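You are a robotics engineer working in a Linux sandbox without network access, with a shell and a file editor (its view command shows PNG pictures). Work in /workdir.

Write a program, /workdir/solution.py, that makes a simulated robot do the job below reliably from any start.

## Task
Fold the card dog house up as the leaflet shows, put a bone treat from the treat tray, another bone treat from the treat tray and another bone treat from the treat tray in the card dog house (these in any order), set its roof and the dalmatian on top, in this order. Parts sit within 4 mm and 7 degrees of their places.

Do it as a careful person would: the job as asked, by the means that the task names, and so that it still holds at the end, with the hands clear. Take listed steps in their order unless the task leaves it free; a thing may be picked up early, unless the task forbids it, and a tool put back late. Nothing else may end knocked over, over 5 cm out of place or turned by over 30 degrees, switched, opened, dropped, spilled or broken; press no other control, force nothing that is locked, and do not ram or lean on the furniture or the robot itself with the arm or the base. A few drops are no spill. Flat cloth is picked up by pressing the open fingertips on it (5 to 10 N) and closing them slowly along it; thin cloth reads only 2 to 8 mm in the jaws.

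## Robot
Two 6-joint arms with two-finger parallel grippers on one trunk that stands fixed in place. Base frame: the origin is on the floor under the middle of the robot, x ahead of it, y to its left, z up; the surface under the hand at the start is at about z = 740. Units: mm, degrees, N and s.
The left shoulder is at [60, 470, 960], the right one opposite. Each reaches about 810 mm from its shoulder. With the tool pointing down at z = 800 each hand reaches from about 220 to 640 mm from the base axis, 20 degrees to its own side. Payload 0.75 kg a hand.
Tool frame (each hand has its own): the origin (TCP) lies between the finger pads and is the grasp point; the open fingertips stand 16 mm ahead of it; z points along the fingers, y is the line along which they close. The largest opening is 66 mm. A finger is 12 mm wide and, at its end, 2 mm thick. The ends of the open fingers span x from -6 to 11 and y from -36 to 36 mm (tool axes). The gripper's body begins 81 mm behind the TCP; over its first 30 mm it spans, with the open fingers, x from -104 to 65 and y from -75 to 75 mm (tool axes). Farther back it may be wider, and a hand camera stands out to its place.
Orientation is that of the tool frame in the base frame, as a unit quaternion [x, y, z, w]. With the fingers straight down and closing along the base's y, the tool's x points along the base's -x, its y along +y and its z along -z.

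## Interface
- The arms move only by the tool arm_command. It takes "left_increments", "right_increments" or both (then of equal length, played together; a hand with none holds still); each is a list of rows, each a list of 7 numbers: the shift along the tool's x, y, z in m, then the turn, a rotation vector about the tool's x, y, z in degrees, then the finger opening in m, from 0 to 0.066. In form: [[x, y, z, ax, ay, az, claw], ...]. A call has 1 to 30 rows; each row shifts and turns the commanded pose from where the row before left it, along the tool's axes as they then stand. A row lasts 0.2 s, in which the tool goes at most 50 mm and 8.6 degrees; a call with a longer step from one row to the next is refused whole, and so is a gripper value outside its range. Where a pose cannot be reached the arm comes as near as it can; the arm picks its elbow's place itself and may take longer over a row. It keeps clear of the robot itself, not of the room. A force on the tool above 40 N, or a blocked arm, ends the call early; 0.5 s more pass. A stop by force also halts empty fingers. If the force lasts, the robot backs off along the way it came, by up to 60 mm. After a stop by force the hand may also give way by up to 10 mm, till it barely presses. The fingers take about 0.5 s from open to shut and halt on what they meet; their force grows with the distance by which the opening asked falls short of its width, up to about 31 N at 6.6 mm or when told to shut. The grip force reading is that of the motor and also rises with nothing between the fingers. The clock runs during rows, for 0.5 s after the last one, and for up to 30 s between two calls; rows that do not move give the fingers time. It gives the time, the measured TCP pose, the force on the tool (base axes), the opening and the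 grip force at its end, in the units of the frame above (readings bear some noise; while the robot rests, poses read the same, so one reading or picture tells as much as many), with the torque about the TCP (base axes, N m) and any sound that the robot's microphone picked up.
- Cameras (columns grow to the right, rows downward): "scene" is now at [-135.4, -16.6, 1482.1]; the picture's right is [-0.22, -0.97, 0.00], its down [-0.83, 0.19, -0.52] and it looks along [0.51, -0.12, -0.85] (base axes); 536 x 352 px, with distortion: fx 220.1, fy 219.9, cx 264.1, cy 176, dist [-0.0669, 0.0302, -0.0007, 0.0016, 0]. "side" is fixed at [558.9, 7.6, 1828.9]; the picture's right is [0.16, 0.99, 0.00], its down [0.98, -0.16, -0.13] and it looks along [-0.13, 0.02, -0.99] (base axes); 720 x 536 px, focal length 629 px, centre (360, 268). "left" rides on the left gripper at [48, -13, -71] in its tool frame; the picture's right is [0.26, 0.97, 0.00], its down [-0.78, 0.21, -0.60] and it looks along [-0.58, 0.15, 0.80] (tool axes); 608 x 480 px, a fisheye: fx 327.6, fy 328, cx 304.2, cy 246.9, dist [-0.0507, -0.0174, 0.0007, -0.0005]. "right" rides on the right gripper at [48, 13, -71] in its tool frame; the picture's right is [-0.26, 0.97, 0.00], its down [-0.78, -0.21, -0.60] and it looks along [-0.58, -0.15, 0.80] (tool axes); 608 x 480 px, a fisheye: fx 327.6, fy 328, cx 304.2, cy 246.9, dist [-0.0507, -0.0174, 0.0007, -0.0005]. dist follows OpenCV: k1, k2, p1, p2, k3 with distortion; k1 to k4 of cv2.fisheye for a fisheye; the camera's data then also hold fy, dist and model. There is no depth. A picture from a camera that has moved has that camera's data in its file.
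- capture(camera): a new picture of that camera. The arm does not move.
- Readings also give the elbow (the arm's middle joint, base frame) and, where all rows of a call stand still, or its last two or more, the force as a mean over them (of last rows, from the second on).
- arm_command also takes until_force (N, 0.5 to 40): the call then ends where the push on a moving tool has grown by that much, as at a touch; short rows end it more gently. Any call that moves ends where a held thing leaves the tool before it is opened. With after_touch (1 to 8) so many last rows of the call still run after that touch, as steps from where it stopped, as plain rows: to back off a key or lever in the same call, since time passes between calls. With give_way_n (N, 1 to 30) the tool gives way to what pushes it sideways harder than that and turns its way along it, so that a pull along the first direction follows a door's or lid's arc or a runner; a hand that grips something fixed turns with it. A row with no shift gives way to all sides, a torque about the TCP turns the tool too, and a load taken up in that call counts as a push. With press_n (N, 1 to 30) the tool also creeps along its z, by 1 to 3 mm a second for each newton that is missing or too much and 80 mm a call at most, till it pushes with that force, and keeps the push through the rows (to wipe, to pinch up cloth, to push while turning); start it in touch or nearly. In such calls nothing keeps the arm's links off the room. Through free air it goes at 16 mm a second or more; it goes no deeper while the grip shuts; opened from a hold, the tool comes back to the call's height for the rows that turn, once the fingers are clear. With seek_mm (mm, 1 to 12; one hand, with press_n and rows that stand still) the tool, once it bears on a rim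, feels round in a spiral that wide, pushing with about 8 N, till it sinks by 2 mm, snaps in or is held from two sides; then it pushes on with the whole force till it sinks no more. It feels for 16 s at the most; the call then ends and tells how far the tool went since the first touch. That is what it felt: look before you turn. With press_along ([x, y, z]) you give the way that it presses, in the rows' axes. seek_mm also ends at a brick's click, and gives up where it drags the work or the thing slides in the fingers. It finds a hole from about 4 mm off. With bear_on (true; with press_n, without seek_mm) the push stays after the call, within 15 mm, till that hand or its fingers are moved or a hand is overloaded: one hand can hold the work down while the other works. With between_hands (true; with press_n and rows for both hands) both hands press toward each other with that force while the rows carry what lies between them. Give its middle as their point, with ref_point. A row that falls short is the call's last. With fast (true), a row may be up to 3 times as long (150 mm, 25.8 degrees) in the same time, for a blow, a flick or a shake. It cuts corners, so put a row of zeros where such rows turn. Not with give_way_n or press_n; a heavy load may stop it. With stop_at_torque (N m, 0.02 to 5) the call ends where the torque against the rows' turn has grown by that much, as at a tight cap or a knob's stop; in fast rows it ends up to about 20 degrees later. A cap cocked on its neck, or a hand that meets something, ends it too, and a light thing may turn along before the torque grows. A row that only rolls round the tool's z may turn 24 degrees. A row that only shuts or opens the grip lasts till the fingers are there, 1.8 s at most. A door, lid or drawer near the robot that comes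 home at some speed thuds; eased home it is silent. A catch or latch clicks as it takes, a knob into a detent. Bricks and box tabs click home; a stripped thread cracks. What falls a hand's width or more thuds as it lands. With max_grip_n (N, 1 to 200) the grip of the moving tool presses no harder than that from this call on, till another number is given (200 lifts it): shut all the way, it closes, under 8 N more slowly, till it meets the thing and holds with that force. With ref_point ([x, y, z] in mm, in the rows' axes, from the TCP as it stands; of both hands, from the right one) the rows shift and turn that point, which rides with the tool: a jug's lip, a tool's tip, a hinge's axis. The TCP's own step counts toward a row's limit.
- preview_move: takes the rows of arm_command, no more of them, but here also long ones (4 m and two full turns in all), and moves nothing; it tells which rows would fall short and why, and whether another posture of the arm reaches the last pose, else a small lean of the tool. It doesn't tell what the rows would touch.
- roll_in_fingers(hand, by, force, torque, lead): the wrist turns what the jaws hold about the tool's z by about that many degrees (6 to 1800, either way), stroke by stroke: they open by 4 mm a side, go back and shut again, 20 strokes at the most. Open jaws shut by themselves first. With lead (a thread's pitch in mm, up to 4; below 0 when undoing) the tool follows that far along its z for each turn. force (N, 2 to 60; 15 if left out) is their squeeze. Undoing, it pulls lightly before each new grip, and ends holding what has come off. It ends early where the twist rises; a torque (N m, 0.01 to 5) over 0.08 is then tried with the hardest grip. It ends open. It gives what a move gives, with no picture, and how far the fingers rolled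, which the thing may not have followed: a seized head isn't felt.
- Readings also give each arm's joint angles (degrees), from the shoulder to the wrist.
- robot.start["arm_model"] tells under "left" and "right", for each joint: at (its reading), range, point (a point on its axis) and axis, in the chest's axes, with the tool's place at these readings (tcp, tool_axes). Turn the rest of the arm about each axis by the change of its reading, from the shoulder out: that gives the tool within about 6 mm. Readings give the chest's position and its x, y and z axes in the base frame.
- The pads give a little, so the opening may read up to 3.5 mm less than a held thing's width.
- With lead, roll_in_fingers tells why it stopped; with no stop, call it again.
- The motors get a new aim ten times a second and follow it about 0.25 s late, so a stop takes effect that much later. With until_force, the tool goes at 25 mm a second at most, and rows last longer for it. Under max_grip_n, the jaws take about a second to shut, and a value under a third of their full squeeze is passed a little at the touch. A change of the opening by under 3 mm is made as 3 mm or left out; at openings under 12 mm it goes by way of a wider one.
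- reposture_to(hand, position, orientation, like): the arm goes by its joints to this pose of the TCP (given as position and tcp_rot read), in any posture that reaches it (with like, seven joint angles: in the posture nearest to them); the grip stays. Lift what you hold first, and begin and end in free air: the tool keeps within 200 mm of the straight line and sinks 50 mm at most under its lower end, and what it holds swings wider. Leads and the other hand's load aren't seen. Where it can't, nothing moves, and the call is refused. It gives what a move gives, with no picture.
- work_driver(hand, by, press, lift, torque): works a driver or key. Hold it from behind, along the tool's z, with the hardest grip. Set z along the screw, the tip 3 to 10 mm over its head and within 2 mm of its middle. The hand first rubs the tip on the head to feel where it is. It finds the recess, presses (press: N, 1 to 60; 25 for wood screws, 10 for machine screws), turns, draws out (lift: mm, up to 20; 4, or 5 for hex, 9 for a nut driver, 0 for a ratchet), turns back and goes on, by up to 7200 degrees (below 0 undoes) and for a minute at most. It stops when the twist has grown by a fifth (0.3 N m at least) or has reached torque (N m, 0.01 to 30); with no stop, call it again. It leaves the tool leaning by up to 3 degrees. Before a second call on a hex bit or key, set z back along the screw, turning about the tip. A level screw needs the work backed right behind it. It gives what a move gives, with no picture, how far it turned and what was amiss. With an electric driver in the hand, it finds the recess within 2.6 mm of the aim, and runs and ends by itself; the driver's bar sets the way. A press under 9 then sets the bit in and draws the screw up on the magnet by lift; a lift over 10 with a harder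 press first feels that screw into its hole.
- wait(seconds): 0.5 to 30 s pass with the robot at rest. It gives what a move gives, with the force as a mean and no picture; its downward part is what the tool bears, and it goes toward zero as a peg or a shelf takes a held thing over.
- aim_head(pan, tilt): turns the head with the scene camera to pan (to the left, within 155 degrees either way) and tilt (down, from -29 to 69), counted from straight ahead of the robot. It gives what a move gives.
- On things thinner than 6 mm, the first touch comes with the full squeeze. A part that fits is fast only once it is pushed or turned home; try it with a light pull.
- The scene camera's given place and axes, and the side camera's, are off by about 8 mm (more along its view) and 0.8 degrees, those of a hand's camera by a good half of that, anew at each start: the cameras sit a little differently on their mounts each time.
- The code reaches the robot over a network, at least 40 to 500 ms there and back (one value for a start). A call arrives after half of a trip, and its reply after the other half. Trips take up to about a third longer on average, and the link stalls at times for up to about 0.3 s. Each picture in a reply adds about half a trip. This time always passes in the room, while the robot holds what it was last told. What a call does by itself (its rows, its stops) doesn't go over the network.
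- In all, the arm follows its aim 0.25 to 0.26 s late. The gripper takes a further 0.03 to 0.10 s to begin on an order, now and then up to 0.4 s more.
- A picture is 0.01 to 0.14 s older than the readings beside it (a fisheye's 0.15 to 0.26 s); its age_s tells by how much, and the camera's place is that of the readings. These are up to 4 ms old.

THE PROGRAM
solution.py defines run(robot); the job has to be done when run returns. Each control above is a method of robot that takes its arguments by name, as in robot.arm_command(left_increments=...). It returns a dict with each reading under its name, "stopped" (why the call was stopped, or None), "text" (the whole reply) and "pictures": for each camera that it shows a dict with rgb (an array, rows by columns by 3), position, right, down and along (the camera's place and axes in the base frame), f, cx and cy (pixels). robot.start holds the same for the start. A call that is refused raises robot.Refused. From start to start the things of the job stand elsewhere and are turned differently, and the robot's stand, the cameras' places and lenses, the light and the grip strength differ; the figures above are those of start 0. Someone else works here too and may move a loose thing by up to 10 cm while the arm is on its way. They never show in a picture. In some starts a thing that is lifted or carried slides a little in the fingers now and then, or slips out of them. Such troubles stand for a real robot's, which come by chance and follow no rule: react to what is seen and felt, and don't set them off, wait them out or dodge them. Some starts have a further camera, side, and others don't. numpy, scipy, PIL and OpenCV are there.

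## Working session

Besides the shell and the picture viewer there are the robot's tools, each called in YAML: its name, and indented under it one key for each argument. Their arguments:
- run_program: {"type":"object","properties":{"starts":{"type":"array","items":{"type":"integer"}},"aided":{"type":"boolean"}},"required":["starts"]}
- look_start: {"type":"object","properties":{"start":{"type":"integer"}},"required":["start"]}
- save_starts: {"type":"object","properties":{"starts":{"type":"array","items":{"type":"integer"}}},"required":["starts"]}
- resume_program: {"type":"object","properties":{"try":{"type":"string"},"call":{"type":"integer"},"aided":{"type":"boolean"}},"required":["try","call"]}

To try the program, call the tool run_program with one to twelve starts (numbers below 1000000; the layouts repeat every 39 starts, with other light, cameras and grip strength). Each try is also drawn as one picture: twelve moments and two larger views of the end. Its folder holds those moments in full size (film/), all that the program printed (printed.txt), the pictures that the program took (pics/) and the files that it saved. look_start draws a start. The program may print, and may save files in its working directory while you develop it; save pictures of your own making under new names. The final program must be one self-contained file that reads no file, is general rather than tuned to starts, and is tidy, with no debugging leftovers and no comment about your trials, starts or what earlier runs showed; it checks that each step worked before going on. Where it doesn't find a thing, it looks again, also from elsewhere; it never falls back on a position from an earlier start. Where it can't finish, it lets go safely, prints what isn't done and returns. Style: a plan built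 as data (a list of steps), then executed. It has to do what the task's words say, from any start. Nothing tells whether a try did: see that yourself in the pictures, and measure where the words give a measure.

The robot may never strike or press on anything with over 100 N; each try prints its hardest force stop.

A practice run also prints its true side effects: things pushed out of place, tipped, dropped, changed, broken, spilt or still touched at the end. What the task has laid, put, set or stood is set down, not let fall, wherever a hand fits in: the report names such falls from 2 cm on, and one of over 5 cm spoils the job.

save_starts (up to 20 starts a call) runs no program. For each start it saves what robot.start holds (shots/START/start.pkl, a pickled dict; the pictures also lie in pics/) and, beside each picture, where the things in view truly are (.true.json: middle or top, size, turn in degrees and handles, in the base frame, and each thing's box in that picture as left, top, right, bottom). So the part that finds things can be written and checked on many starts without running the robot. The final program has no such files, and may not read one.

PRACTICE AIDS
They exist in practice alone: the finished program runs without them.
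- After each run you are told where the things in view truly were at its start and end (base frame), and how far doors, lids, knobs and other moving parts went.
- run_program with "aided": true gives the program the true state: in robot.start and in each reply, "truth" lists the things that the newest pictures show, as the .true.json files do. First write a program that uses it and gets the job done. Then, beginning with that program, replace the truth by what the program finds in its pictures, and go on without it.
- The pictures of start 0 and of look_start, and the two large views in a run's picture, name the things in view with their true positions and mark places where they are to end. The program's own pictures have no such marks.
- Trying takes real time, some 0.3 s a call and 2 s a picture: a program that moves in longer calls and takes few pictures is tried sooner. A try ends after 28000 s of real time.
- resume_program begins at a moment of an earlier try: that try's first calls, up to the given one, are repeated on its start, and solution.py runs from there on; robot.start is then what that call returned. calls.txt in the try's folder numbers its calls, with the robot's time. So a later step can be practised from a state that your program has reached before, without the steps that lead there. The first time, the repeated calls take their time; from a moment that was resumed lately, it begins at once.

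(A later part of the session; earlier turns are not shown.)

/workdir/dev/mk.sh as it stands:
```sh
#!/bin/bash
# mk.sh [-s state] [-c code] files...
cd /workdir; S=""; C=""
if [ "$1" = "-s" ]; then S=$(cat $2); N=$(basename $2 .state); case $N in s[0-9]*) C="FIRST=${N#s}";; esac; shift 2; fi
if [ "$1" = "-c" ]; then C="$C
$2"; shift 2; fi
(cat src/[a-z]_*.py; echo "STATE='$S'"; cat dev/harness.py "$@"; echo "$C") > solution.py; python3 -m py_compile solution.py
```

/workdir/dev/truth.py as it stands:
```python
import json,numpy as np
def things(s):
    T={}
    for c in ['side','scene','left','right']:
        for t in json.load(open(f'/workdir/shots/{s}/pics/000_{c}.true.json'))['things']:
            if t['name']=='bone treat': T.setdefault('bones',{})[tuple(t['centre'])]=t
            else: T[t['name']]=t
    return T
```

```bash
cd /workdir && cat src/k_fill.py src/z_plan.py dev/harness.py
```

```text
# ---------------------------------------------------------------- the finished house
# It stands with a gable toward the left hand. Goals are given in its site:
# the house's frame, turned so that its y points to the left.

TREAT_LEVEL, TREAT_AREA = TABLE + 13, 1070
TREAT_GRIP = touch([0, 0, -4], ry(-5) @ aim(-UP, [1, 0, 0]), 38)
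TREAT_PLACES = [Goal(touch([x, 4, 5], rz(-90) @ rx(lean) @ TREAT_GRIP.pose.R, 0).pose) for x, lean in ((0, -5), (-32, -10), (32, 10))]
ROOF_SEAT = Frame([0, 0, GABLE_APEX - GABLE_HINGE + 1.5])
ROOF_GRIP = touch([0, 0, 7], aim(-UP, [0, -1, 0]), 30).pose
DOG_SEAT = Frame([0.4, 0, 51.5])
DOG_GRIPS = [touch([0, 0, -4], aim(-UP, [s, 0, 0]), 30).pose for s in ENDS]
HALF_TURN = Frame(R=rz(180))
ROOF_WATCH = (55, 180, 35, 300)
FINISHING_POSES = ([("left", place.pose.shifted(d * UP)) for place in TREAT_PLACES for d in (0, 110)]
                   + [("right", (ROOF_SEAT @ DOG_SEAT @ grip).shifted(50 * UP)) for grip in DOG_GRIPS])


def site(bench):
    return on_table(*bench.house.place[:2], wrap(bench.house.place[2], 180))


def set_house(bench):
    """Takes the house to where both hands reach over it, with a gable toward the left hand."""
    def choose():
        yaw = bench.house.place[2]
        return best_place(bench, yaw - wrap(yaw, 180), FINISHING_POSES, Roof.corners * 1.2)
    bring(bench, choose, (12, 12, 10))


def watch(bench, height, azimuth, lean, distance):
    """Takes the left hand to where its camera sees what is at this height over the house's floor."""
    target, yaw = site(bench)([0, 0, height]), wrap(bench.house.place[2], 180)
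    poses = [viewpoint(target, yaw + azimuth + turn, lean, distance) for turn in (0, -10, 10, -20, 20)]
    goal = Goal(bench.reachable("left", poses), 66)
    if np.linalg.norm(goal.pose.p - bench.arms["left"].target.p) > 12:
        bench.travel(left=goal)
        bench.move(left=goal)


def find_door(bench):
    """Sets the house in place and tells its door gable from the other by the dark print."""
    bench.house.set_folds(dict.fromkeys(HINGES, 90), 0.4)
    set_house(bench)
    watch(bench, 40, 90, 30, 230)
    camera = bench.look("left").posed(bench.belief)

    def brightness(xs, zs):
        return np.median(camera.read("grey", site(bench)([(x, GABLE_HINGE + 1, z) for x in xs for z in zs])))
    door_to_the_left = brightness((-12, -6, 6, 12), (6, 12, 18)) < 0.7 * brightness((-50, -42, 42, 50), (10, 25, 40))
    if door_to_the_left == (abs(wrap(bench.house.place[2])) < 90):
        bench.house.turn_round()


# ---------------------------------------------------------------- the treats

def treats_seen(bench, camera, centre, reach, cell):
    """The poses of the treats that lie outside the house."""
    patches = blobs(camera, "brown", TREAT_LEVEL, centre, reach, cell)
    inside = bench.house.pose.inv()
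    return [pose for pose, length, width in patches if 40 < length < 75 and 10 < width < 36
            and np.any(np.abs(inside(pose.p)[:2]) > (WALL_HINGE + 8, GABLE_HINGE + 8))]


def treat_grip(bench, treat):
    return bench.reachable("left", [treat @ Frame(R=rz(turn)) @ TREAT_GRIP.pose for turn in (0, 180)])


def close_in(bench, treat):
    """Takes the left hand over a treat until two looks agree; returns the treat's pose, or None if it is gone."""
    bench.travel(left=Goal(treat_grip(bench, treat), 66))
    for look in range(5):
        near = treats_seen(bench, bench.view("left").posed(bench.belief), treat.p, 140, 1)
        if not near:
            return None
        before, treat = treat, min(near, key=lambda other: np.linalg.norm(other.p - treat.p))
        if look and np.linalg.norm(treat.p - before.p) < 6:
            return treat
        bench.move(free=True, left=Goal(treat_grip(bench, treat).shifted(40 * UP), TREAT_GRIP.opening))
    return None


def fetch_treat(bench):
    def ease(treat):
        return bench.arms["left"].margin(treat_grip(bench, treat))
    treats = [treat for treat in treats_seen(bench, bench.survey(), (420, 300), 360, 3) if ease(treat) > -8]
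    for treat in sorted(treats, key=lambda treat: treat.p[1] / 100 - min(ease(treat), 20)):
        treat = close_in(bench, treat)
        if treat:
            return bench.grasp("left", Load("treat", treat_grip(bench, treat), 10, 7))
    raise Stopped("no treat is to be seen")


def look_inside(bench):
    """The number of treats in the house, and the emptiest of their places."""
    bench.travel(left=Goal(site(bench) @ viewpoint(vec(0, 0, 10), -90, -12, 235), 66))
    camera = bench.look("left", 0.5).posed(bench.belief)
    x, y = np.meshgrid(np.arange(-58, 59.0), np.arange(-50, 51.0))
    warmth = camera.read("warmth", site(bench)(np.stack([x, y, np.full(x.shape, 14)], -1)))
    covered = warmth > np.percentile(warmth, 25) + 14
    taken = [covered[np.abs(x - place.pose(TIP)[0]) < 13].sum() // 200 for place in TREAT_PLACES]
    return covered.sum() / TREAT_AREA, TREAT_PLACES[np.argmin(taken)]


def put_treat(bench, number):
    """Sets treats down on the house's floor until it holds this many."""
    for _ in range(4):
        if "left" not in bench.loads:
            count, bench.free_place = look_inside(bench)
            if count > number - 0.5:
                return
            fetch_treat(bench)
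        place = bench.free_place
        bench.approach("left", lambda: site(bench), place.shifted(105 * UP))
        bench.move(speed=15, free=True, left=place.shifted(12 * UP).within(site(bench)))
        bench.settle("left", place.shifted(12 * UP).within(site(bench)).pose, 2)
        bench.move(speed=4, left=place.within(site(bench)))
        bench.let_go("left", 27)
    raise Stopped("the treats don't stay in the house")


# ---------------------------------------------------------------- the roof

def roof_patches(camera, centre, reach):
    return [pose for pose, length, width in blobs(camera, "roof", TABLE + 60, centre, reach, 3) if length > 120 and width > 85]


def find_roof(bench):
    roof = bench.roof
    for patch, turn in itertools.product(roof_patches(bench.overview(), (400, -100), 500), (0, 60, -60)):
        azimuth = atan2(*(shoulder("right") - patch.p)[1::-1]) + turn
        bench.travel(right=Goal(bench.reachable("right", [viewpoint(patch.p, azimuth, lean, 270) for lean in (-5, 10, 25)]), 66))
        view = bench.view("right")
        for centre, *_ in blobs(view.posed(bench.belief), "roof", TABLE + 55, patch.p, 200, 3)[:1]:
            on_house = np.linalg.norm((centre.p - bench.house.pose.p)[:2]) < 70
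            roof.put(Frame([*centre.p[:2], TABLE + (106 if on_house else 74)]), [30, 30, 8, 6, 6, 30])
            roof.put(roof.guess(view.posed(bench.belief), 40, 90), [15, 15, 8, 6, 6, 10])
            if bench.spot(view, roof):
                return
    raise Stopped("the roof is not to be seen")


def fetch_roof(bench):
    roof, arm = bench.roof, bench.arms["right"]
    find_roof(bench)
    if arm.margin(roof.pose @ ROOF_GRIP) < min(arm.margin(roof.pose @ HALF_TURN @ ROOF_GRIP), 12):
        roof.put(roof.pose @ HALF_TURN, bench.belief.sigma("roof") + 2)
    bench.travel(right=Goal(roof.pose @ ROOF_GRIP @ Frame([0, 0, -45]), 30))
    for height in (45, 25):
        bench.move(free=True, right=roof.pose @ ROOF_GRIP @ Frame([0, 0, -height]))
        if not bench.spot(bench.view("right"), roof, 40, 20):
            raise Stopped("the roof is not where it was")
    bench.grasp("right", Load("roof", roof.pose @ ROOF_GRIP, 75, 0.8), roof, ROOF_GRIP)


def sits(pose, seat, tolerance):
    off = seat.inv() @ pose
    return np.linalg.norm(off.p / tolerance) < 1 and np.linalg.norm(rotvec(off.R)) < 3.5


def lower_roof(bench):
    """Lowers the roof onto the gables' peaks, and shifts it along its ridge until it lies midway."""
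    roof, along = bench.roof, 0

    def seated(height):
        return roof.hand_for(site(bench) @ ROOF_SEAT @ Frame([0, along, height]))
    bench.travel(right=Goal(seated(60)))
    for height in (60, 22):
        bench.move(free=True, right=seated(height))
        if not bench.spot(bench.view("right"), roof, 16, 20):
            raise Stopped("the roof hangs awry")
        bench.spot(bench.look("left", 0.3), roof)
    for attempt in range(4):
        if attempt:
            bench.move(speed=8, free=True, right=seated(18))
        bench.settle("right", seated(12), 0.8)
        bench.move(speed=4, rest=2, right=seated(-0.6))
        bench.spot(bench.look("left", 0.3), roof)
        off = site(bench).inv()(roof.pose.p)[1]
        if abs(off) < 1.3:
            return
        along = np.clip(along - off / 2, -3, 3)


def put_roof(bench):
    """Sets the roof on while the left hand's camera watches from the side."""
    roof = bench.roof
    for _ in range(4):
        if "right" not in bench.loads:
            fetch_roof(bench)
        watch(bench, *ROOF_WATCH)
        bench.look("left")
        lower_roof(bench)
        roof.released()
        bench.let_go("right", 30)
        if bench.spot(bench.view("right"), roof, 24, 15):
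            bench.spot(bench.look("left", 0.5), roof)
            if sits(roof.pose, site(bench) @ ROOF_SEAT, (12, 2.8, 9)):
                return
    raise Stopped("the roof doesn't sit on the house")


def mind_house(bench):
    """Finds the house again, unless the roof lies over it."""
    if "right" in bench.loads or not roof_patches(bench.overview(), bench.house.place, 120):
        set_house(bench)


def follow_roof(bench):
    """Finds the roof again with the head's camera, and the house under it."""
    roof, scene = bench.roof, bench.overview()
    backward = site(bench).inv() @ bench.house.pose
    roof.put(roof.guess(scene, 140, 45), np.ones(6))
    roof.put(roof.guess(scene, 24, 10), [8, 8, 3, 2, 2, 5])
    bench.house.put(roof.pose @ backward, [8, 8, 5])


# ---------------------------------------------------------------- the dalmatian

DOG_CLEAR = 24.0        # height over its seat at which its foot is clear of the fin
DOG_POISE = 2.5         # shift toward its head that brings its weight over the fin
DOG_WATCH = (120, 95, 45, 240)
DOG_AIMS = [(0, 0), (0, 0), (0, 1.3), (0, -1.3), (1.3, 0), (-1.3, 0), (0, 2.6), (0, -2.6)]


def find_dog(bench):
    dog = bench.dog
    boards = [pose.p for pose, length, width in blobs(bench.overview(), "wood", TABLE + 15, (400, -380), 330, 4)
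              if width > 70 and np.linalg.norm((pose.p - bench.house.pose.p)[:2]) > 90]
    for board, azimuth in itertools.product(boards, (180, 215, 145, 0, -90)):
        centre = vec(*board[:2], TABLE + 64)
        pose = bench.reachable("right", [viewpoint(centre, azimuth, lean, 270) for lean in (15, 5, 25)])
        if bench.arms["right"].margin(pose) < 0:
            continue
        bench.travel(right=Goal(pose, 66))
        dog.put(dog.on_board(bench.view("right").posed(bench.belief), centre), [6, 6, 2, 1, 1, 6])
        faces = [viewpoint(dog.pose.p, atan2(*(s * dog.pose.R[:, 1])[1::-1]), lean, 190) for lean in (22, 10) for s in ENDS]
        goal = Goal(bench.reachable("right", faces), 66)
        bench.travel(right=goal)
        bench.move(right=goal)
        if bench.spot(bench.view("right"), dog, 14, 18):
            return
    raise Stopped("the dalmatian is not to be seen")


def dog_seat(bench):
    """Across the ridge in the fin's slit, its head to the right for one who faces the door."""
    backward = np.dot(bench.roof.pose.R[:, 0], bench.house.pose.R[:, 0]) < 0
    return bench.roof.pose @ Frame(R=rz(180 * backward)) @ DOG_SEAT


def fetch_dog(bench):
    dog, arm = bench.dog, bench.arms["right"]
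    grip = max(DOG_GRIPS, key=lambda grip: min(arm.margin(pose @ grip) for pose in (dog.pose, dog_seat(bench))))
    bench.travel(right=Goal(dog.pose @ grip, 30))
    bench.grasp("right", Load("dalmatian", dog.pose @ grip, 50, 0.5), dog, grip)
    bench.clear_height = TRAVEL


def see_top(bench, hand):
    """Measures the roof, and with the left hand's camera the dalmatian too."""
    view = bench.view(hand)
    bench.belief.loosen("roof", [1.5, 1.5, 0.5, 0.7, 0.7, 1])
    if not bench.spot(view, bench.roof, 24, 15):
        raise Stopped("the house is not where it was")
    return hand == "left" and bench.spot(view, bench.dog, 16, 24)


def lower_dog(bench, aside):
    """Lowers the dalmatian's notch into the fin's slit, a little at a time; says whether it went home."""
    arm, dog = bench.arms["right"], bench.dog

    def seated(height, ahead=0):
        return dog.hand_for(dog_seat(bench) @ Frame([aside[0] + ahead, aside[1], height]))
    for height in (DOG_CLEAR + 16, DOG_CLEAR + 5):
        bench.move(speed=10, free=True, right=seated(height))
        see_top(bench, "right")
        if not see_top(bench, "left"):
            raise Stopped("the dalmatian hangs awry")
    bench.settle("right", seated(DOG_CLEAR), 0.5)
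    for height, ahead in ((13, 0), (5, 0), (4, DOG_POISE), (-2, DOG_POISE)):
        bench.move(speed=2.5, rest=2, right=seated(height, ahead))
        if arm.pose.p[2] - arm.target.p[2] > 5:
            break
    return see_top(bench, "left") and (dog_seat(bench).inv() @ dog.pose).p[2] < 3


def dog_on_roof(bench):
    watch(bench, *DOG_WATCH)
    bench.dog.put(dog_seat(bench), np.full(6, 4))
    return see_top(bench, "left")


def put_dog(bench):
    """Stands the dalmatian in the fin's slit while both hands' cameras watch."""
    dog = bench.dog
    for tries_left in range(4, -1, -1):
        if "right" not in bench.loads:
            if bench.clear_height == TRAVEL or not dog_on_roof(bench):
                find_dog(bench)
            elif sits(dog.pose, dog_seat(bench), 3):
                return
            if not tries_left:
                break
            fetch_dog(bench)
        bench.travel(right=Goal(dog.hand_for(dog_seat(bench) @ Frame([0, 0, DOG_CLEAR + 16]))))
        watch(bench, *DOG_WATCH)
        if not any(lower_dog(bench, aside) for aside in DOG_AIMS):
            raise Stopped("the dalmatian doesn't go into the slit")
        dog.released()
        bench.clear_height = TABLE + 235
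        bench.let_go("right", 30)
    raise Stopped("the dalmatian doesn't stay upright")


# ---------------------------------------------------------------- the plan

def get_ready(bench):
    """Finds where the hands' cameras sit, and the blank."""
    bench.swing(**{hand: Goal(arm.target, 66) for hand, arm in bench.arms.items()})
    for hand, arm in bench.arms.items():
        arm.mount, _ = find_mount(bench.picture(hand), hand, arm.width)
    bench.take(bench.robot.aim_head(pan=0, tilt=54))
    bench.survey()
    yaw = wrap(bench.house.place[2] - FLAP_YAW["gable"], 180) + FLAP_YAW["gable"]
    bench.house.put(on_table(*bench.house.place[:2], yaw), [12, 12, 2])


Step = collections.namedtuple("Step", "title action details recover", defaults=((), None))
STEPS = [
    Step("find the flat house", get_ready),
    Step("raise the first gable", raise_gable, (1,), lambda bench: mind_gable(bench, 1)),
    Step("raise the second gable", raise_gable, (-1,), lambda bench: mind_gable(bench, -1)),
    Step("fold the ears of one side in", fold_ears, (1,)),
    Step("fold the ears of the other side in", fold_ears, (-1,)),
    Step("raise one wall and lock it over its ears", fold_wall, (-1,), lambda bench: mind_wall(bench, -1)),
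    Step("raise the other wall and lock it over its ears", fold_wall, (1,), lambda bench: mind_wall(bench, 1)),
    Step("set the house between the hands and find its door", find_door),
    Step("put the first treat in", put_treat, (1,), set_house),
    Step("put the second treat in", put_treat, (2,), set_house),
    Step("put the third treat in", put_treat, (3,), set_house),
    Step("set the roof on", put_roof, (), mind_house),
    Step("set the dalmatian on top", put_dog, (), follow_roof),
]
ATTEMPTS = 5


def draw_back(bench, keep_loads=True):
    """Takes both hands clear of the work."""
    for hand, arm in bench.arms.items():
        try:
            if hand not in bench.loads:
                bench.let_go(hand, max(arm.width + 14, 24))
            elif keep_loads:
                bench.rise(hand)
            else:
                bench.put_back(hand)
        except (Stopped, bench.robot.Refused) as stop:
            print(f"Drawing the {hand} hand back: {stop}")


def carry_out(bench, step):
    for attempt in range(ATTEMPTS):
        try:
            if attempt and step.recover:
                step.recover(bench)
            step.action(bench, *step.details)
            return True
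        except (Stopped, bench.robot.Refused) as stop:
            print(f"Trying to {step.title}: {stop}")
            draw_back(bench)
    return False


def run(robot):
    bench = Bench(robot)
    for number, step in enumerate(STEPS):
        if not carry_out(bench, step):
            draw_back(bench, keep_loads=False)
            print("Not done: " + "; ".join(step.title for step in STEPS[number:]))
            return
    bench.park(*SIDE)
    print("All steps are done.")


# ================= development harness (not part of the final program)
import pickle,base64,zlib,time,traceback,io
np.set_printoptions(precision=1, suppress=True, linewidth=220)
NAMES={('gable',-1):'front gable',('gable',1):'back gable',('ear',-1,-1):'left front ear',('ear',-1,1):'left back ear',('ear',1,-1):'right front ear',('ear',1,1):'right back ear',
 ('outer',-1):'left outer wall',('top',-1):'left wall top',('inner',-1):'left inner wall',('outer',1):'right outer wall',('top',1):'right wall top',('inner',1):'right inner wall'}
_frc=open('forces.txt','w'); _out=open('trace.txt','w'); _print=print; _log=open('log.pkl','wb')
def trace(*a): _print(*a,file=_out); _out.flush()
def print(*a): _print(*a); trace('>>',*a)
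class Spy:
    def __init__(s,r,n=0): s.r=r; s.start=r.start; s.n=n; s.truth={}; s.see(r.start); s.Refused=r.Refused
    def see(s,out):
        s.now=out.get('truth') or []
        for t in s.now: s.truth[t['name']]=t
    def __getattr__(s,k):
        f=getattr(s.r,k)
        def g(**kw):
            out=f(**kw); s.n+=1; s.clock=out.get('clock')
            if k=='capture': s.pic=out['pictures'][kw['camera']]; s.see(out)
            if k!='capture' and BENCH[0]:
                fn=[f.name for f in traceback.extract_stack() if f.name not in('g','play','move','swing','<lambda>')][-2:]
                _print('#%d'%s.n,'/'.join(fn),*['%s F%s |%.0f| p%s q%s w%.1f'%(h[0],np.round(out[h+'_ft_force']),np.linalg.norm(out[h+'_ft_force']),np.round(out[h+'_position']),np.round(np.delete(out[h+'_joint angles'],2)),out[h+'_gripper_width']) for h in SIDE],file=_frc); _frc.flush()
            if out.get('heard'): trace('   #%d heard'%s.n,out['heard'])
            if out.get('stopped'): trace('   #%d stopped'%s.n,out['stopped'])
            return out
        return g
def plain(o):
    if isinstance(o,np.ndarray) or o is None or isinstance(o,(int,float,str,np.generic)): return o
    if isinstance(o,Load): return {'__load':[plain(x) for x in o]}
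    if isinstance(o,(list,tuple)): return type(o)(plain(x) for x in o)
    if isinstance(o,dict): return {k:plain(v) for k,v in o.items()}
    if isinstance(o,Arm): return {'__arm':o.hand}
    if isinstance(o,Belief): return {'__belief':1}
    return {'__cls':type(o).__name__,'d':plain(o.__dict__)}
def unplain(o,b):
    if isinstance(o,(list,tuple)): return type(o)(unplain(x,b) for x in o)
    if not isinstance(o,dict): return o
    if '__load' in o: return Load(*unplain(o['__load'],b))
    if '__arm' in o: return b.arms[o['__arm']]
    if '__belief' in o: return b.belief
    if '__cls' in o:
        c=globals()[o['__cls']]; x=c.__new__(c); x.__dict__.update(unplain(o['d'],b)); return x
    return {k:unplain(v,b) for k,v in o.items()}
def dump(b):
    return dict(n=b.robot.n,belief=(b.belief.x.copy(),b.belief.P.copy(),dict(b.belief.index)),arms={h:plain(a.__dict__) for h,a in b.arms.items()},
      rest=plain({k:v for k,v in b.__dict__.items() if k not in('robot','reply','belief','arms','plan')}))
def restore(b,st):
    b.belief.x,b.belief.P,index=st['belief']; extra={k:v for k,v in b.belief.index.items() if k not in index}; b.belief.index=index
    for k,v in extra.items(): b.belief.set(k,np.zeros(len(v)),np.ones(len(v)))
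    for h,d in st['arms'].items(): b.arms[h].__dict__.update(unplain(d,b))
    b.__dict__.update(unplain(st['rest'],b))
def mark(b,name):
    open('%s.state'%name,'w').write(base64.b64encode(zlib.compress(pickle.dumps(dump(b)))).decode()); trace('MARK',name,b.robot.n)
def true_house(b):
    T={t['name']:t for t in b.robot.now}; t=T.get('card dog house') or b.robot.truth.get('card dog house')
    if not t: return ''
    f=-1 if abs(wrap(t['yaw']-b.house.place[2]))>90 else 1
    e=b.house.place-[*t['centre'][:2],t['yaw']]; e[2]=wrap(e[2],180); out=[]
    for hn in HINGES:
        u=T.get('card dog house '+NAMES[(hn[0],*[f*x for x in hn[1:]])])
        if u and max(abs(u['now']),abs(b.house.fold(*hn)))>1.5 and not(abs(u['now']-90)<2.5 and abs(b.house.fold(*hn)-90)<2.5) and not (u['now']<-8 and abs(u['now']-b.house.fold(*hn))<6):
            out.append(hn[0][0]+''.join('+' if x>0 else '-' for x in hn[1:])+' %.0f/%.0f'%(b.house.fold(*hn),u['now']))
    return 'err %s %s'%(e,' '.join(out))+(' TILT %d'%t['tilt'] if t['tilt']>1 else '')
def tell(b,h,tag='',F=None):
    F=F or b.house.pose; a=b.arms[h]
    trace('   #%d'%b.robot.n,tag,h[0],'tip',F.inv()(a.pose(TIP)),'err',(a.pose(TIP)-a.target(TIP))@F.R,'F',(a.force@F.R).round(),'w',a.width)
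BENCH=[None]
def after(owner,name,report):
    f=getattr(owner,name) if isinstance(owner,type) else owner[name]
    def g(*a,**k):
        r=f(*a,**k); report(BENCH[0],r,*a,**k); return r
    setattr(owner,name,g) if isinstance(owner,type) else owner.__setitem__(name,g)
def _pic(b,r,s,name):
    pic=dict(b.robot.pic); pic['rgb']=cv2.imencode('.png',np.asarray(pic['rgb']))[1]
    st=dump(b); st.update(cam=name,pic=pic,truth=b.robot.now,tag=[f.name for f in traceback.extract_stack() if f.name not in('g','_pic','view','picture')][-3:])
    pickle.dump(st,_log); _log.flush()
after(Body,'picture',_pic)
after(Bench,'survey',lambda b,r,*a:trace(' #%d survey'%b.robot.n,b.house.place,'q%.2f'%b.house.borne_out(r),'room %.0f edge %.0f'%(b.plan.room(b.house.place[None])[0],b.plan.edge),true_house(b)))
after(Bench,'look',lambda b,r,s,h,*a:trace('  #%d look'%b.robot.n,h[0],'q%.2f'%b.house.borne_out(r.posed(b.belief)),true_house(b)) if VERBOSE or b.house.borne_out(r.posed(b.belief))<.75 else 0)
after(House,'measure',lambda b,r,s,c,hinges,ch:trace('  #%d measure'%b.robot.n,hinges[0],'%.1f'%r,np.array([s.fold(*h) for h in hinges]),true_house(b)))
after(globals(),'best_way',lambda b,r,*a:trace('  way',r[0],r[1][0],r[1][-1]))
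def true_part(b,part):
    t={t['name']:t for t in b.robot.now}.get({'roof':'red dog house roof','dog':'stamped dalmatian'}[part.name]); P=part.pose
    rel=(on_table(*b.house.place)).inv()@P; out='rel %s %s'%(rel.p,rotvec(rel.R)); h=b.robot.truth.get('card dog house')
    if t and h:
        c=vec(*t['centre'])+(21*UP if part.name=='roof' else 0); out+=' true %s yaw %d tilt %d'%(on_table(*h['centre'][:2],h['yaw']).inv()(c),wrap(t['yaw']-h['yaw']),t['tilt'])
    return out
after(Bench,'spot',lambda b,r,s,v,part,*a:trace('  #%d spot'%b.robot.n,v.arm.hand[0],part.name,r,'q%.2f'%part.borne_out(v.posed(b.belief)),true_part(b,part)))
after(globals(),'look_inside',lambda b,r,*a:trace('  #%d inside %.2f'%(b.robot.n,r[0]),r[1].pose(TIP),[site(b).inv()(t['centre']).round().tolist() for t in b.robot.now if t['name']=='bone treat']))
def _bear(s,hand,goal,f=Bench.bear):
    a=s.arms[hand]; z=lambda q=a.q.copy():a.true_pose(q)(TIP); z0=z(); f(s,hand,goal)
    trace('  #%d bear'%s.robot.n,hand[0],'corr',z()-z0,'F',a.force.round(),'push',a.push[2].round(1))
Bench.bear=_bear
after(Bench,'pinch',lambda b,r,s,h:trace('  #%d pinch'%b.robot.n,h[0],b.arms[h].width))
after(Bench,'grasp',lambda b,r,s,h,*a:trace('  #%d took'%b.robot.n,h,b.arms[h].width))
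after(globals(),'lower_dog',lambda b,r,s,a:trace('  #%d lowered'%b.robot.n,a,r,(dog_seat(b).inv()@b.dog.pose).p,'lag',b.arms['right'].pose.p-b.arms['right'].target.p))
VERBOSE=0; LAST=99; FIRST=0
_carry_out=carry_out
def carry_out(b,step):
    title=step.title; k=[s[0] for s in STEPS].index(title)
    if k<FIRST or k>LAST: return True
    mark(b,'s%d'%k); t=time.time(); r=_carry_out(b,step)
    trace('STEP',k,title,r,'calls',b.robot.n,'clock',b.robot.clock,'real %.0f'%(time.time()-t)); return r
_init=Bench.__init__
def _init2(b,robot):
    st=pickle.loads(zlib.decompress(base64.b64decode(STATE))) if STATE else None
    _init(b,Spy(robot,st['n'] if st else 0)); BENCH[0]=b
    if st: restore(b,st)
Bench.__init__=_init2
_run=run
def run(robot):
    try: _run(robot)
    except Exception: print(traceback.format_exc()[-900:])
    mark(BENCH[0],'end')
```

```bash
cd /workdir && dev/mk.sh -s runs/045_start64/s5.state -c 'LAST=6' && grep -n MARK runs/045_start64/trace.txt runs/045_start60/trace.txt | head -30
```

```text
runs/045_start64/trace.txt:1:MARK s0 0
runs/045_start64/trace.txt:4:MARK s1 8
runs/045_start64/trace.txt:17:MARK s2 82
runs/045_start64/trace.txt:30:MARK s3 141
runs/045_start64/trace.txt:42:MARK s4 208
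runs/045_start64/trace.txt:57:MARK s5 289
runs/045_start64/trace.txt:107:MARK end 593
runs/045_start60/trace.txt:1:MARK s0 0
runs/045_start60/trace.txt:4:MARK s1 8
runs/045_start60/trace.txt:15:MARK s2 69
runs/045_start60/trace.txt:28:MARK s3 133
runs/045_start60/trace.txt:40:MARK s4 201
runs/045_start60/trace.txt:55:MARK s5 279
runs/045_start60/trace.txt:103:MARK end 536
```

resume_program:
  try: "045_start64"
  call: 289
  aided: true

```text
start 64: the program ran to its end; ended at 955 s after 138 calls; force stops 0; side effects: none; picture: runs/046_start64/film.png
truly, at the start (base frame, mm): card dog house middle [439.0, 36.0, 741.0], turned 62.0 degrees; bone treat middle [514.0, 325.0, 753.0], turned 48.0 degrees; card dog house inside top [435.0, 38.0, 742.0], turned 62.0 degrees; bone treat middle [557.0, 281.0, 753.0], turned 41.0 degrees; bone treat middle [470.0, 369.0, 753.0], turned 55.0 degrees; red dog house roof middle [511.0, -438.0, 792.0], turned 123.0 degrees; stamped dalmatian middle [392.0, -390.0, 804.0], turned -80.0 degrees; card dog house right back ear middle [411.0, 155.0, 741.0], turned to 0.0 degrees (shut 90.0, open 0.0); card dog house left inner wall middle [368.0, -100.0, 741.0], turned to -0.0 degrees (shut 90.0, open 0.0); card dog house left wall top middle [381.0, -75.0, 741.0], turned to -0.0 degrees (shut 90.0, open 0.0); card dog house back gable middle [352.0, 81.0, 741.0], turned to -0.0 degrees (shut 90.0, open 0.0); card dog house left outer wall middle [394.0, -50.0, 741.0], turned to 0.0 degrees (shut 90.0, open 0.0); card dog house left back ear middle [325.0, -9.0, 741.0], turned to 0.0 degrees (shut 90.0, open 0.0); card dog house right outer wall middle [484.0, 122.0, 741.0], turned to 0.0 degrees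 (shut 90.0, open 0.0); card dog house right wall top middle [497.0, 147.0, 741.0], turned to -0.0 degrees (shut 90.0, open 0.0); card dog house right inner wall middle [510.0, 172.0, 741.0], turned to -0.0 degrees (shut 90.0, open 0.0)
truly, at the end (base frame, mm): card dog house middle [402.0, 19.0, 741.0], turned 92.0 degrees; bone treat middle [514.0, 325.0, 753.0], turned 48.0 degrees; card dog house inside top [398.0, 19.0, 742.0], turned 92.0 degrees; bone treat middle [557.0, 281.0, 753.0], turned 41.0 degrees; bone treat middle [470.0, 369.0, 753.0], turned 55.0 degrees; red dog house roof middle [511.0, -438.0, 792.0], turned 123.0 degrees; stamped dalmatian middle [392.0, -390.0, 804.0], turned -80.0 degrees; roof holder middle [469.0, -376.0, 754.0], turned -80.0 degrees; treat tray middle [514.0, 325.0, 746.0], turned 48.0 degrees; card dog house right wall top middle [400.0, 88.0, 793.0], turned to 90.6 degrees (shut 90.0, open 0.0); card dog house right back ear middle [368.0, 86.0, 766.0], turned to 89.5 degrees (shut 90.0, open 0.0); card dog house right outer wall middle [399.0, 90.0, 767.0], turned to 89.5 degrees (shut 90.0, open 0.0); card dog house right inner wall middle [400.0, 85.0, 767.0], turned to 89.3 degrees (shut 90.0, open 0.0); card dog house left wall top middle [405.0, -50.0, 793.0], turned to 89.7 degrees (shut 90.0, open 0.0); card dog house right front ear middle [432.0, 89.0, 766.0], turned to 89.5 degrees (shut 90.0, open 0.0); card dog house left back ear middle [373.0, -51.0, 766.0], turned to 89.5 degrees (shut 90.0, open 0.0)
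truly, parts that move: card dog house right back ear turns from 90 (shut) to 0 (open) degrees: 0 at the start, -25.8 to 139.3 on the way, 89.5 at the end; card dog house left inner wall turns from 90 (shut) to 0 (open) degrees: -0 at the start, -0.1 to 99.3 on the way, 90.4 at the end; card dog house left wall top turns from 90 (shut) to 0 (open) degrees: -0 at the start, -0 to 101.6 on the way, 89.7 at the end; card dog house back gable turns from 90 (shut) to 0 (open) degrees: -0 at the start, -0 to 151.6 on the way, 88.9 at the end; card dog house left outer wall turns from 90 (shut) to 0 (open) degrees: 0 at the start, -0.5 to 89.8 on the way, 89.5 at the end; card dog house left back ear turns from 90 (shut) to 0 (open) degrees: 0 at the start, -25.8 to 154.2 on the way, 89.5 at the end; card dog house right outer wall turns from 90 (shut) to 0 (open) degrees: 0 at the start, -0.1 to 90 on the way, 89.5 at the end; card dog house right wall top turns from 90 (shut) to 0 (open) degrees: -0 at the start, -0 to 100.1 on the way, 90.6 at the end
All steps are done.
```

```bash
cd /workdir && ls runs | tail -5 && cat runs/046_start64/trace.txt && dev/mk.sh -s runs/045_start60/s5.state -c 'LAST=6'
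```

```text
045_start66
045_start67
045_start68
045_start69
046_start64
MARK s5 289
 #292 survey [451.6  44.2 -89.4] q0.98 room 198 edge 238 err [ 4.6 -2.8 -0.4] e-- 82/82
  way ('left', -1, -1, 0) [451.6  44.2 -89.4] [408.  24. -90.]
  #297 pinch l 0.8
 #303 survey [414.9  25.7 -90.5] q0.98 room 235 edge 238 err [ 3.9 -2.3 -0.5] e-- 82/82
  #314 pinch r 0.8
  #325 bear l corr [-0.   0.   0.9] F [-4.  5.  6.] push -1.0
   #346 heard click, click
STEP 5 raise one wall and lock it over its ears True calls 351 clock 790.7 real 161
MARK s6 351
 #354 survey [419.7  27.7 -92.2] q0.98 room 230 edge 238 err [ 7.7 -1.3 -2.2] 
  way ('left', 1, -1, 20) [419.7  27.7 -92.2] [408.   24.   81.3]
  #359 pinch l 1.0
 #366 survey [411.5  20.5  81.4] q0.99 room 241 edge 238 err [ 4.5 -3.5 -0.6] e++ 91/82
  way ('left', 1, -1, 0) [411.5  20.5  81.4] [408.  16.  90.]
  #371 pinch l 1.0
 #377 survey [408.8  15.8  90.2] q0.99 room 246 edge 238 err [ 2.8 -3.2 -0.8] e++ 91/82
  #387 pinch r 0.8
  #402 bear l corr [-0.   0.   1.2] F [-3.  3.  5.] push -1.0
   #410 stopped stopped in row 9 (left hand): the held thing left the tool; the commanded pose is now the measured one
   #422 heard click, click
STEP 6 raise the other wall and lock it over its ears True calls 426 clock 950.2 real 209
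>> All steps are done.
MARK end 427
```

resume_program:
  try: "045_start60"
  call: 279
  aided: true

```text
start 60: the program ran to its end; ended at 929 s after 243 calls; force stops 0; side effects: none; picture: runs/047_start60/film.png
truly, at the start (base frame, mm): card dog house middle [449.0, -22.0, 741.0], turned -26.0 degrees; bone treat middle [561.0, 237.0, 753.0], turned -157.0 degrees; card dog house inside top [451.0, -18.0, 742.0], turned -26.0 degrees; bone treat middle [540.0, 295.0, 753.0], turned -164.0 degrees; bone treat middle [581.0, 178.0, 753.0], turned -150.0 degrees; red dog house roof middle [543.0, -301.0, 792.0], turned -98.0 degrees; stamped dalmatian middle [453.0, -387.0, 804.0], turned -88.0 degrees; card dog house left back ear middle [401.0, 92.0, 741.0], turned to 0.0 degrees (shut 90.0, open 0.0); card dog house left inner wall middle [312.0, 46.0, 741.0], turned to -0.0 degrees (shut 90.0, open 0.0); card dog house left wall top middle [337.0, 34.0, 741.0], turned to -0.0 degrees (shut 90.0, open 0.0); card dog house left outer wall middle [362.0, 21.0, 741.0], turned to 0.0 degrees (shut 90.0, open 0.0); card dog house left front ear middle [331.0, -53.0, 741.0], turned to -0.0 degrees (shut 90.0, open 0.0); card dog house front gable middle [406.0, -109.0, 741.0], turned to -0.0 degrees (shut 90.0, open 0.0); card dog house back gable middle [492.0, 66.0, 741.0], turned to -0.0 degrees (shut 90.0, open 0.0); card dog house right front ear middle [497.0, -135.0, 741.0], turned to 0.0 degrees (shut 90.0, open 0.0); card dog house right outer wall middle [536.0, -64.0, 741.0], turned to 0.0 degrees (shut 90.0, open 0.0)
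truly, at the end (base frame, mm): card dog house middle [406.0, -16.0, 741.0], turned 92.0 degrees; bone treat middle [561.0, 237.0, 753.0], turned -157.0 degrees; card dog house inside top [402.0, -16.0, 742.0], turned 92.0 degrees; bone treat middle [540.0, 295.0, 753.0], turned -164.0 degrees; bone treat middle [581.0, 178.0, 753.0], turned -150.0 degrees; red dog house roof middle [543.0, -301.0, 792.0], turned -98.0 degrees; stamped dalmatian middle [453.0, -387.0, 804.0], turned -88.0 degrees; roof holder middle [531.0, -383.0, 754.0], turned -88.0 degrees; card dog house left wall top middle [408.0, -85.0, 793.0], turned to 88.9 degrees (shut 90.0, open 0.0); card dog house left back ear middle [376.0, -85.0, 766.0], turned to 89.5 degrees (shut 90.0, open 0.0); card dog house left outer wall middle [408.0, -87.0, 767.0], turned to 89.5 degrees (shut 90.0, open 0.0); card dog house left inner wall middle [408.0, -82.0, 768.0], turned to 90.3 degrees (shut 90.0, open 0.0); card dog house right wall top middle [404.0, 53.0, 793.0], turned to 89.2 degrees (shut 90.0, open 0.0); treat tray middle [561.0, 237.0, 746.0], turned -157.0 degrees; card dog house left front ear middle [440.0, -84.0, 766.0], turned to 89.5 degrees (shut 90.0, open 0.0); card dog house right back ear middle [372.0, 52.0, 766.0], turned to 89.5 degrees (shut 90.0, open 0.0)
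truly, parts that move: card dog house left back ear turns from 90 (shut) to 0 (open) degrees: 0 at the start, -25.5 to 151.4 on the way, 89.5 at the end; card dog house left inner wall turns from 90 (shut) to 0 (open) degrees: -0 at the start, -0 to 106.3 on the way, 90.3 at the end; card dog house left wall top turns from 90 (shut) to 0 (open) degrees: -0 at the start, -0 to 100.3 on the way, 88.9 at the end; card dog house left outer wall turns from 90 (shut) to 0 (open) degrees: 0 at the start, -0.7 to 90.5 on the way, 89.5 at the end; card dog house left front ear turns from 90 (shut) to 0 (open) degrees: -0 at the start, -23.9 to 142.9 on the way, 89.5 at the end; card dog house front gable turns from 90 (shut) to 0 (open) degrees: -0 at the start, -0 to 151 on the way, 89.3 at the end; card dog house back gable turns from 90 (shut) to 0 (open) degrees: -0 at the start, -0 to 151.5 on the way, 88.4 at the end; card dog house right front ear turns from 90 (shut) to 0 (open) degrees: 0 at the start, -23.9 to 152.5 on the way, 89.5 at the end
Trying to raise one wall and lock it over its ears: the wall's tabs didn't click
Trying to raise one wall and lock it over its ears: the wall's tabs didn't click
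All steps are done.
```

```bash
cd /workdir && cat runs/047_start60/trace.txt && cat dev/sh.py dev/lib.py
```

```text
MARK s5 279
 #282 survey [427.4 -18.1 -89.5] q0.98 room 190 edge 290 err [ 2.4 -3.1  0.5] e++ 84/84
  way ('right', -1, -1, 0) [427.4 -18.1 -89.5] [408. -16. -90.]
  #287 pinch r 0.9
 #293 survey [418.5 -18.8 -89.8] q0.98 room 196 edge 290 err [ 1.5 -2.8  0.2] e++ 83/84
  #302 pinch r 0.9
  #316 bear l corr [-0.   0.   0.9] F [-7.  7.  6.] push -1.0
   #324 stopped stopped in row 10 (left hand): the held thing left the tool; the commanded pose is now the measured one
  #331 look l q0.62 err [ 0.8 -0.6 -1.3] g- 87/88 e-- 90/86 e++ 83/84 t- 90/54 i- 90/60
  #334 look l q0.66 err [-12.7  30.   -6.2] g- 87/88 e-- 90/86 e++ 83/84 o- 90/51 t- 90/54 i- 90/60
>> Trying to raise one wall and lock it over its ears: the wall's tabs didn't click
 #348 survey [421.1 -21.5 -89.8] q0.99 room 196 edge 290 err [ 4.1 -3.5 -0.8] e++ 83/84 t- 58/54 i- 57/54
 #349 survey [420.6 -21.2 -89.7] q0.98 room 196 edge 290 err [ 3.6 -3.2 -0.7] e++ 83/84 t- 57/54 i- 56/54
  #352 measure ('outer', -1) 4.2 [40. 60. 60.] err [ 3.6 -3.2 -0.7] g- 87/88 e-- 90/86 e++ 83/84 o- 40/46 t- 60/54 i- 60/54
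  #352 measure ('outer', -1) 6.8 [45. 72. 30.] err [ 1.2 -1.7 -0.4] g- 87/88 e-- 90/86 e++ 82/84 o- 45/46 t- 72/54 i- 30/54
 #355 survey [419.1 -21.1 -89. ] q0.99 room 197 edge 290 err [ 2.1 -3.1  0. ] e++ 82/84 t- 73/54 i- 31/54
  #364 pinch r 0.9
>> Trying to raise one wall and lock it over its ears: the wall's tabs didn't click
 #398 survey [418.  -22.1 -89.3] q0.98 room 198 edge 286 err [ 1.  -4.1  0.7] e++ 82/84 t- 58/53 i- 58/60
 #399 survey [417.8 -21.7 -89.1] q0.98 room 197 edge 286 err [ 0.8 -3.7  0.9] e++ 82/84 t- 57/53 i- 58/60
  #402 measure ('outer', -1) 7.0 [50. 72. 30.] err [ 0.8 -3.7  0.9] e-- 90/86 e++ 82/84 o- 50/51 t- 72/53 i- 30/60
  #402 measure ('outer', -1) 8.4 [50. 54. 60.] err [-0.6 -1.9  0.4] e-- 90/86 e++ 81/84 o- 50/51 t- 54/53 i- 60/60
 #405 survey [417.5 -21.6 -89. ] q0.98 room 197 edge 286 err [ 0.5 -3.6  1. ] e++ 81/84 t- 54/53 i- 60/60
  #414 pinch r 0.9
   #439 heard click, click
STEP 5 raise one wall and lock it over its ears True calls 444 clock 793.5 real 317
MARK s6 444
 #447 survey [419.6 -20.5 -90. ] q0.99 room 195 edge 286 err [ 2.6 -1.5 -0. ] e++ 80/84
  way ('right', 1, 1, -20) [419.6 -20.5 -90. ] [ 408.  -16. -261.]
  #452 pinch r 0.9
 #459 survey [413.9 -19.3 101.8] q0.98 room 197 edge 286 err [ 5.9 -4.3  2.8] 
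  way ('right', 1, -1, 0) [413.9 -19.3 101.8] [408. -16.  90.]
  #464 pinch r 0.9
 #470 survey [409.6 -18.9  91.4] q0.98 room 199 edge 286 err [ 3.6 -4.9  1.4] e++ 81/84
  #480 pinch r 0.9
  #494 bear l corr [-0.   0.   1.6] F [-5.  4. 11.] push -1.0
   #502 stopped stopped in row 9 (left hand): the held thing left the tool; the commanded pose is now the measured one
   #517 heard click, click
STEP 6 raise the other wall and lock it over its ears True calls 521 clock 924.9 real 152
>> All steps are done.
MARK end 522
from lib import *
# sh.py RUN cols scale n...
L=log(sys.argv[1])
if len(sys.argv)<3: print(' '.join('%d%s:%s'%(n,l['cam'][0],l['tag'][-1]) for n,l in L.items())); sys.exit()
ims=[]
for n in sys.argv[4:]:
    n=min(L,key=lambda k:abs(k-int(n))); l=L[n]; im=pic(l)['rgb'].copy()
    if l['cam']=='scene': im=cv2.resize(im[60:300,116:420],None,fx=2,fy=2,interpolation=cv2.INTER_CUBIC)
    cv2.putText(im,'%d %s'%(n,l['tag'][-1]),(5,22),0,0.8,(255,255,0),2); ims.append(im)
show(ims,int(sys.argv[2]),sc=float(sys.argv[3]))
import sys,glob,pickle,json,os,time
_src=''.join(open(f).read() for f in sorted(glob.glob('/workdir/src/[a-z]_*.py')))
exec(compile(_src,'src','exec'))
_h=open('/workdir/dev/harness.py').read()
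exec(_h[_h.index('def plain'):_h.index('def mark')])
np.set_printoptions(precision=1, suppress=True, linewidth=200)
sys.path.insert(0,'/workdir/dev')
from truth import things
def start(s): return pickle.load(open(f'/workdir/shots/{s}/start.pkl','rb'))
def log(run):
    f=open(sorted(glob.glob(f'/workdir/runs/{run}*'),key=len)[0]+'/log.pkl','rb'); L={}
    while True:
        try: l=pickle.load(f)
        except EOFError: return L
        L[l['n']]=l
def pic(l): p=dict(l['pic']); p['rgb']=cv2.imdecode(p['rgb'],1); return p
class Dummy:
    def __init__(s,st): s.start=st
_S0=None
def bench_at(l):
    global _S0
    _S0=_S0 or start(0)
    b=Bench(Dummy(_S0)); st=copy.deepcopy({k:l[k] for k in('belief','arms','rest')}); restore(b,st)
    return b,View(Camera(pic(l)),b.arms.get(l['cam']))
def show(ims,cols,out='/workdir/v/a.png',sc=1):
    ims=[cv2.resize(np.ascontiguousarray(i[...,::-1]),None,fx=sc,fy=sc,interpolation=cv2.INTER_AREA if sc<1 else cv2.INTER_CUBIC) for i in ims]
    H=max(i.shape[0] for i in ims);W=max(i.shape[1] for i in ims)
    ims=[cv2.copyMakeBorder(i,0,H-i.shape[0],0,W-i.shape[1],0) for i in ims]
    while len(ims)%cols: ims.append(ims[0]*0)
    cv2.imwrite(out,np.vstack([np.hstack(ims[i:i+cols]) for i in range(0,len(ims),cols)]))
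```

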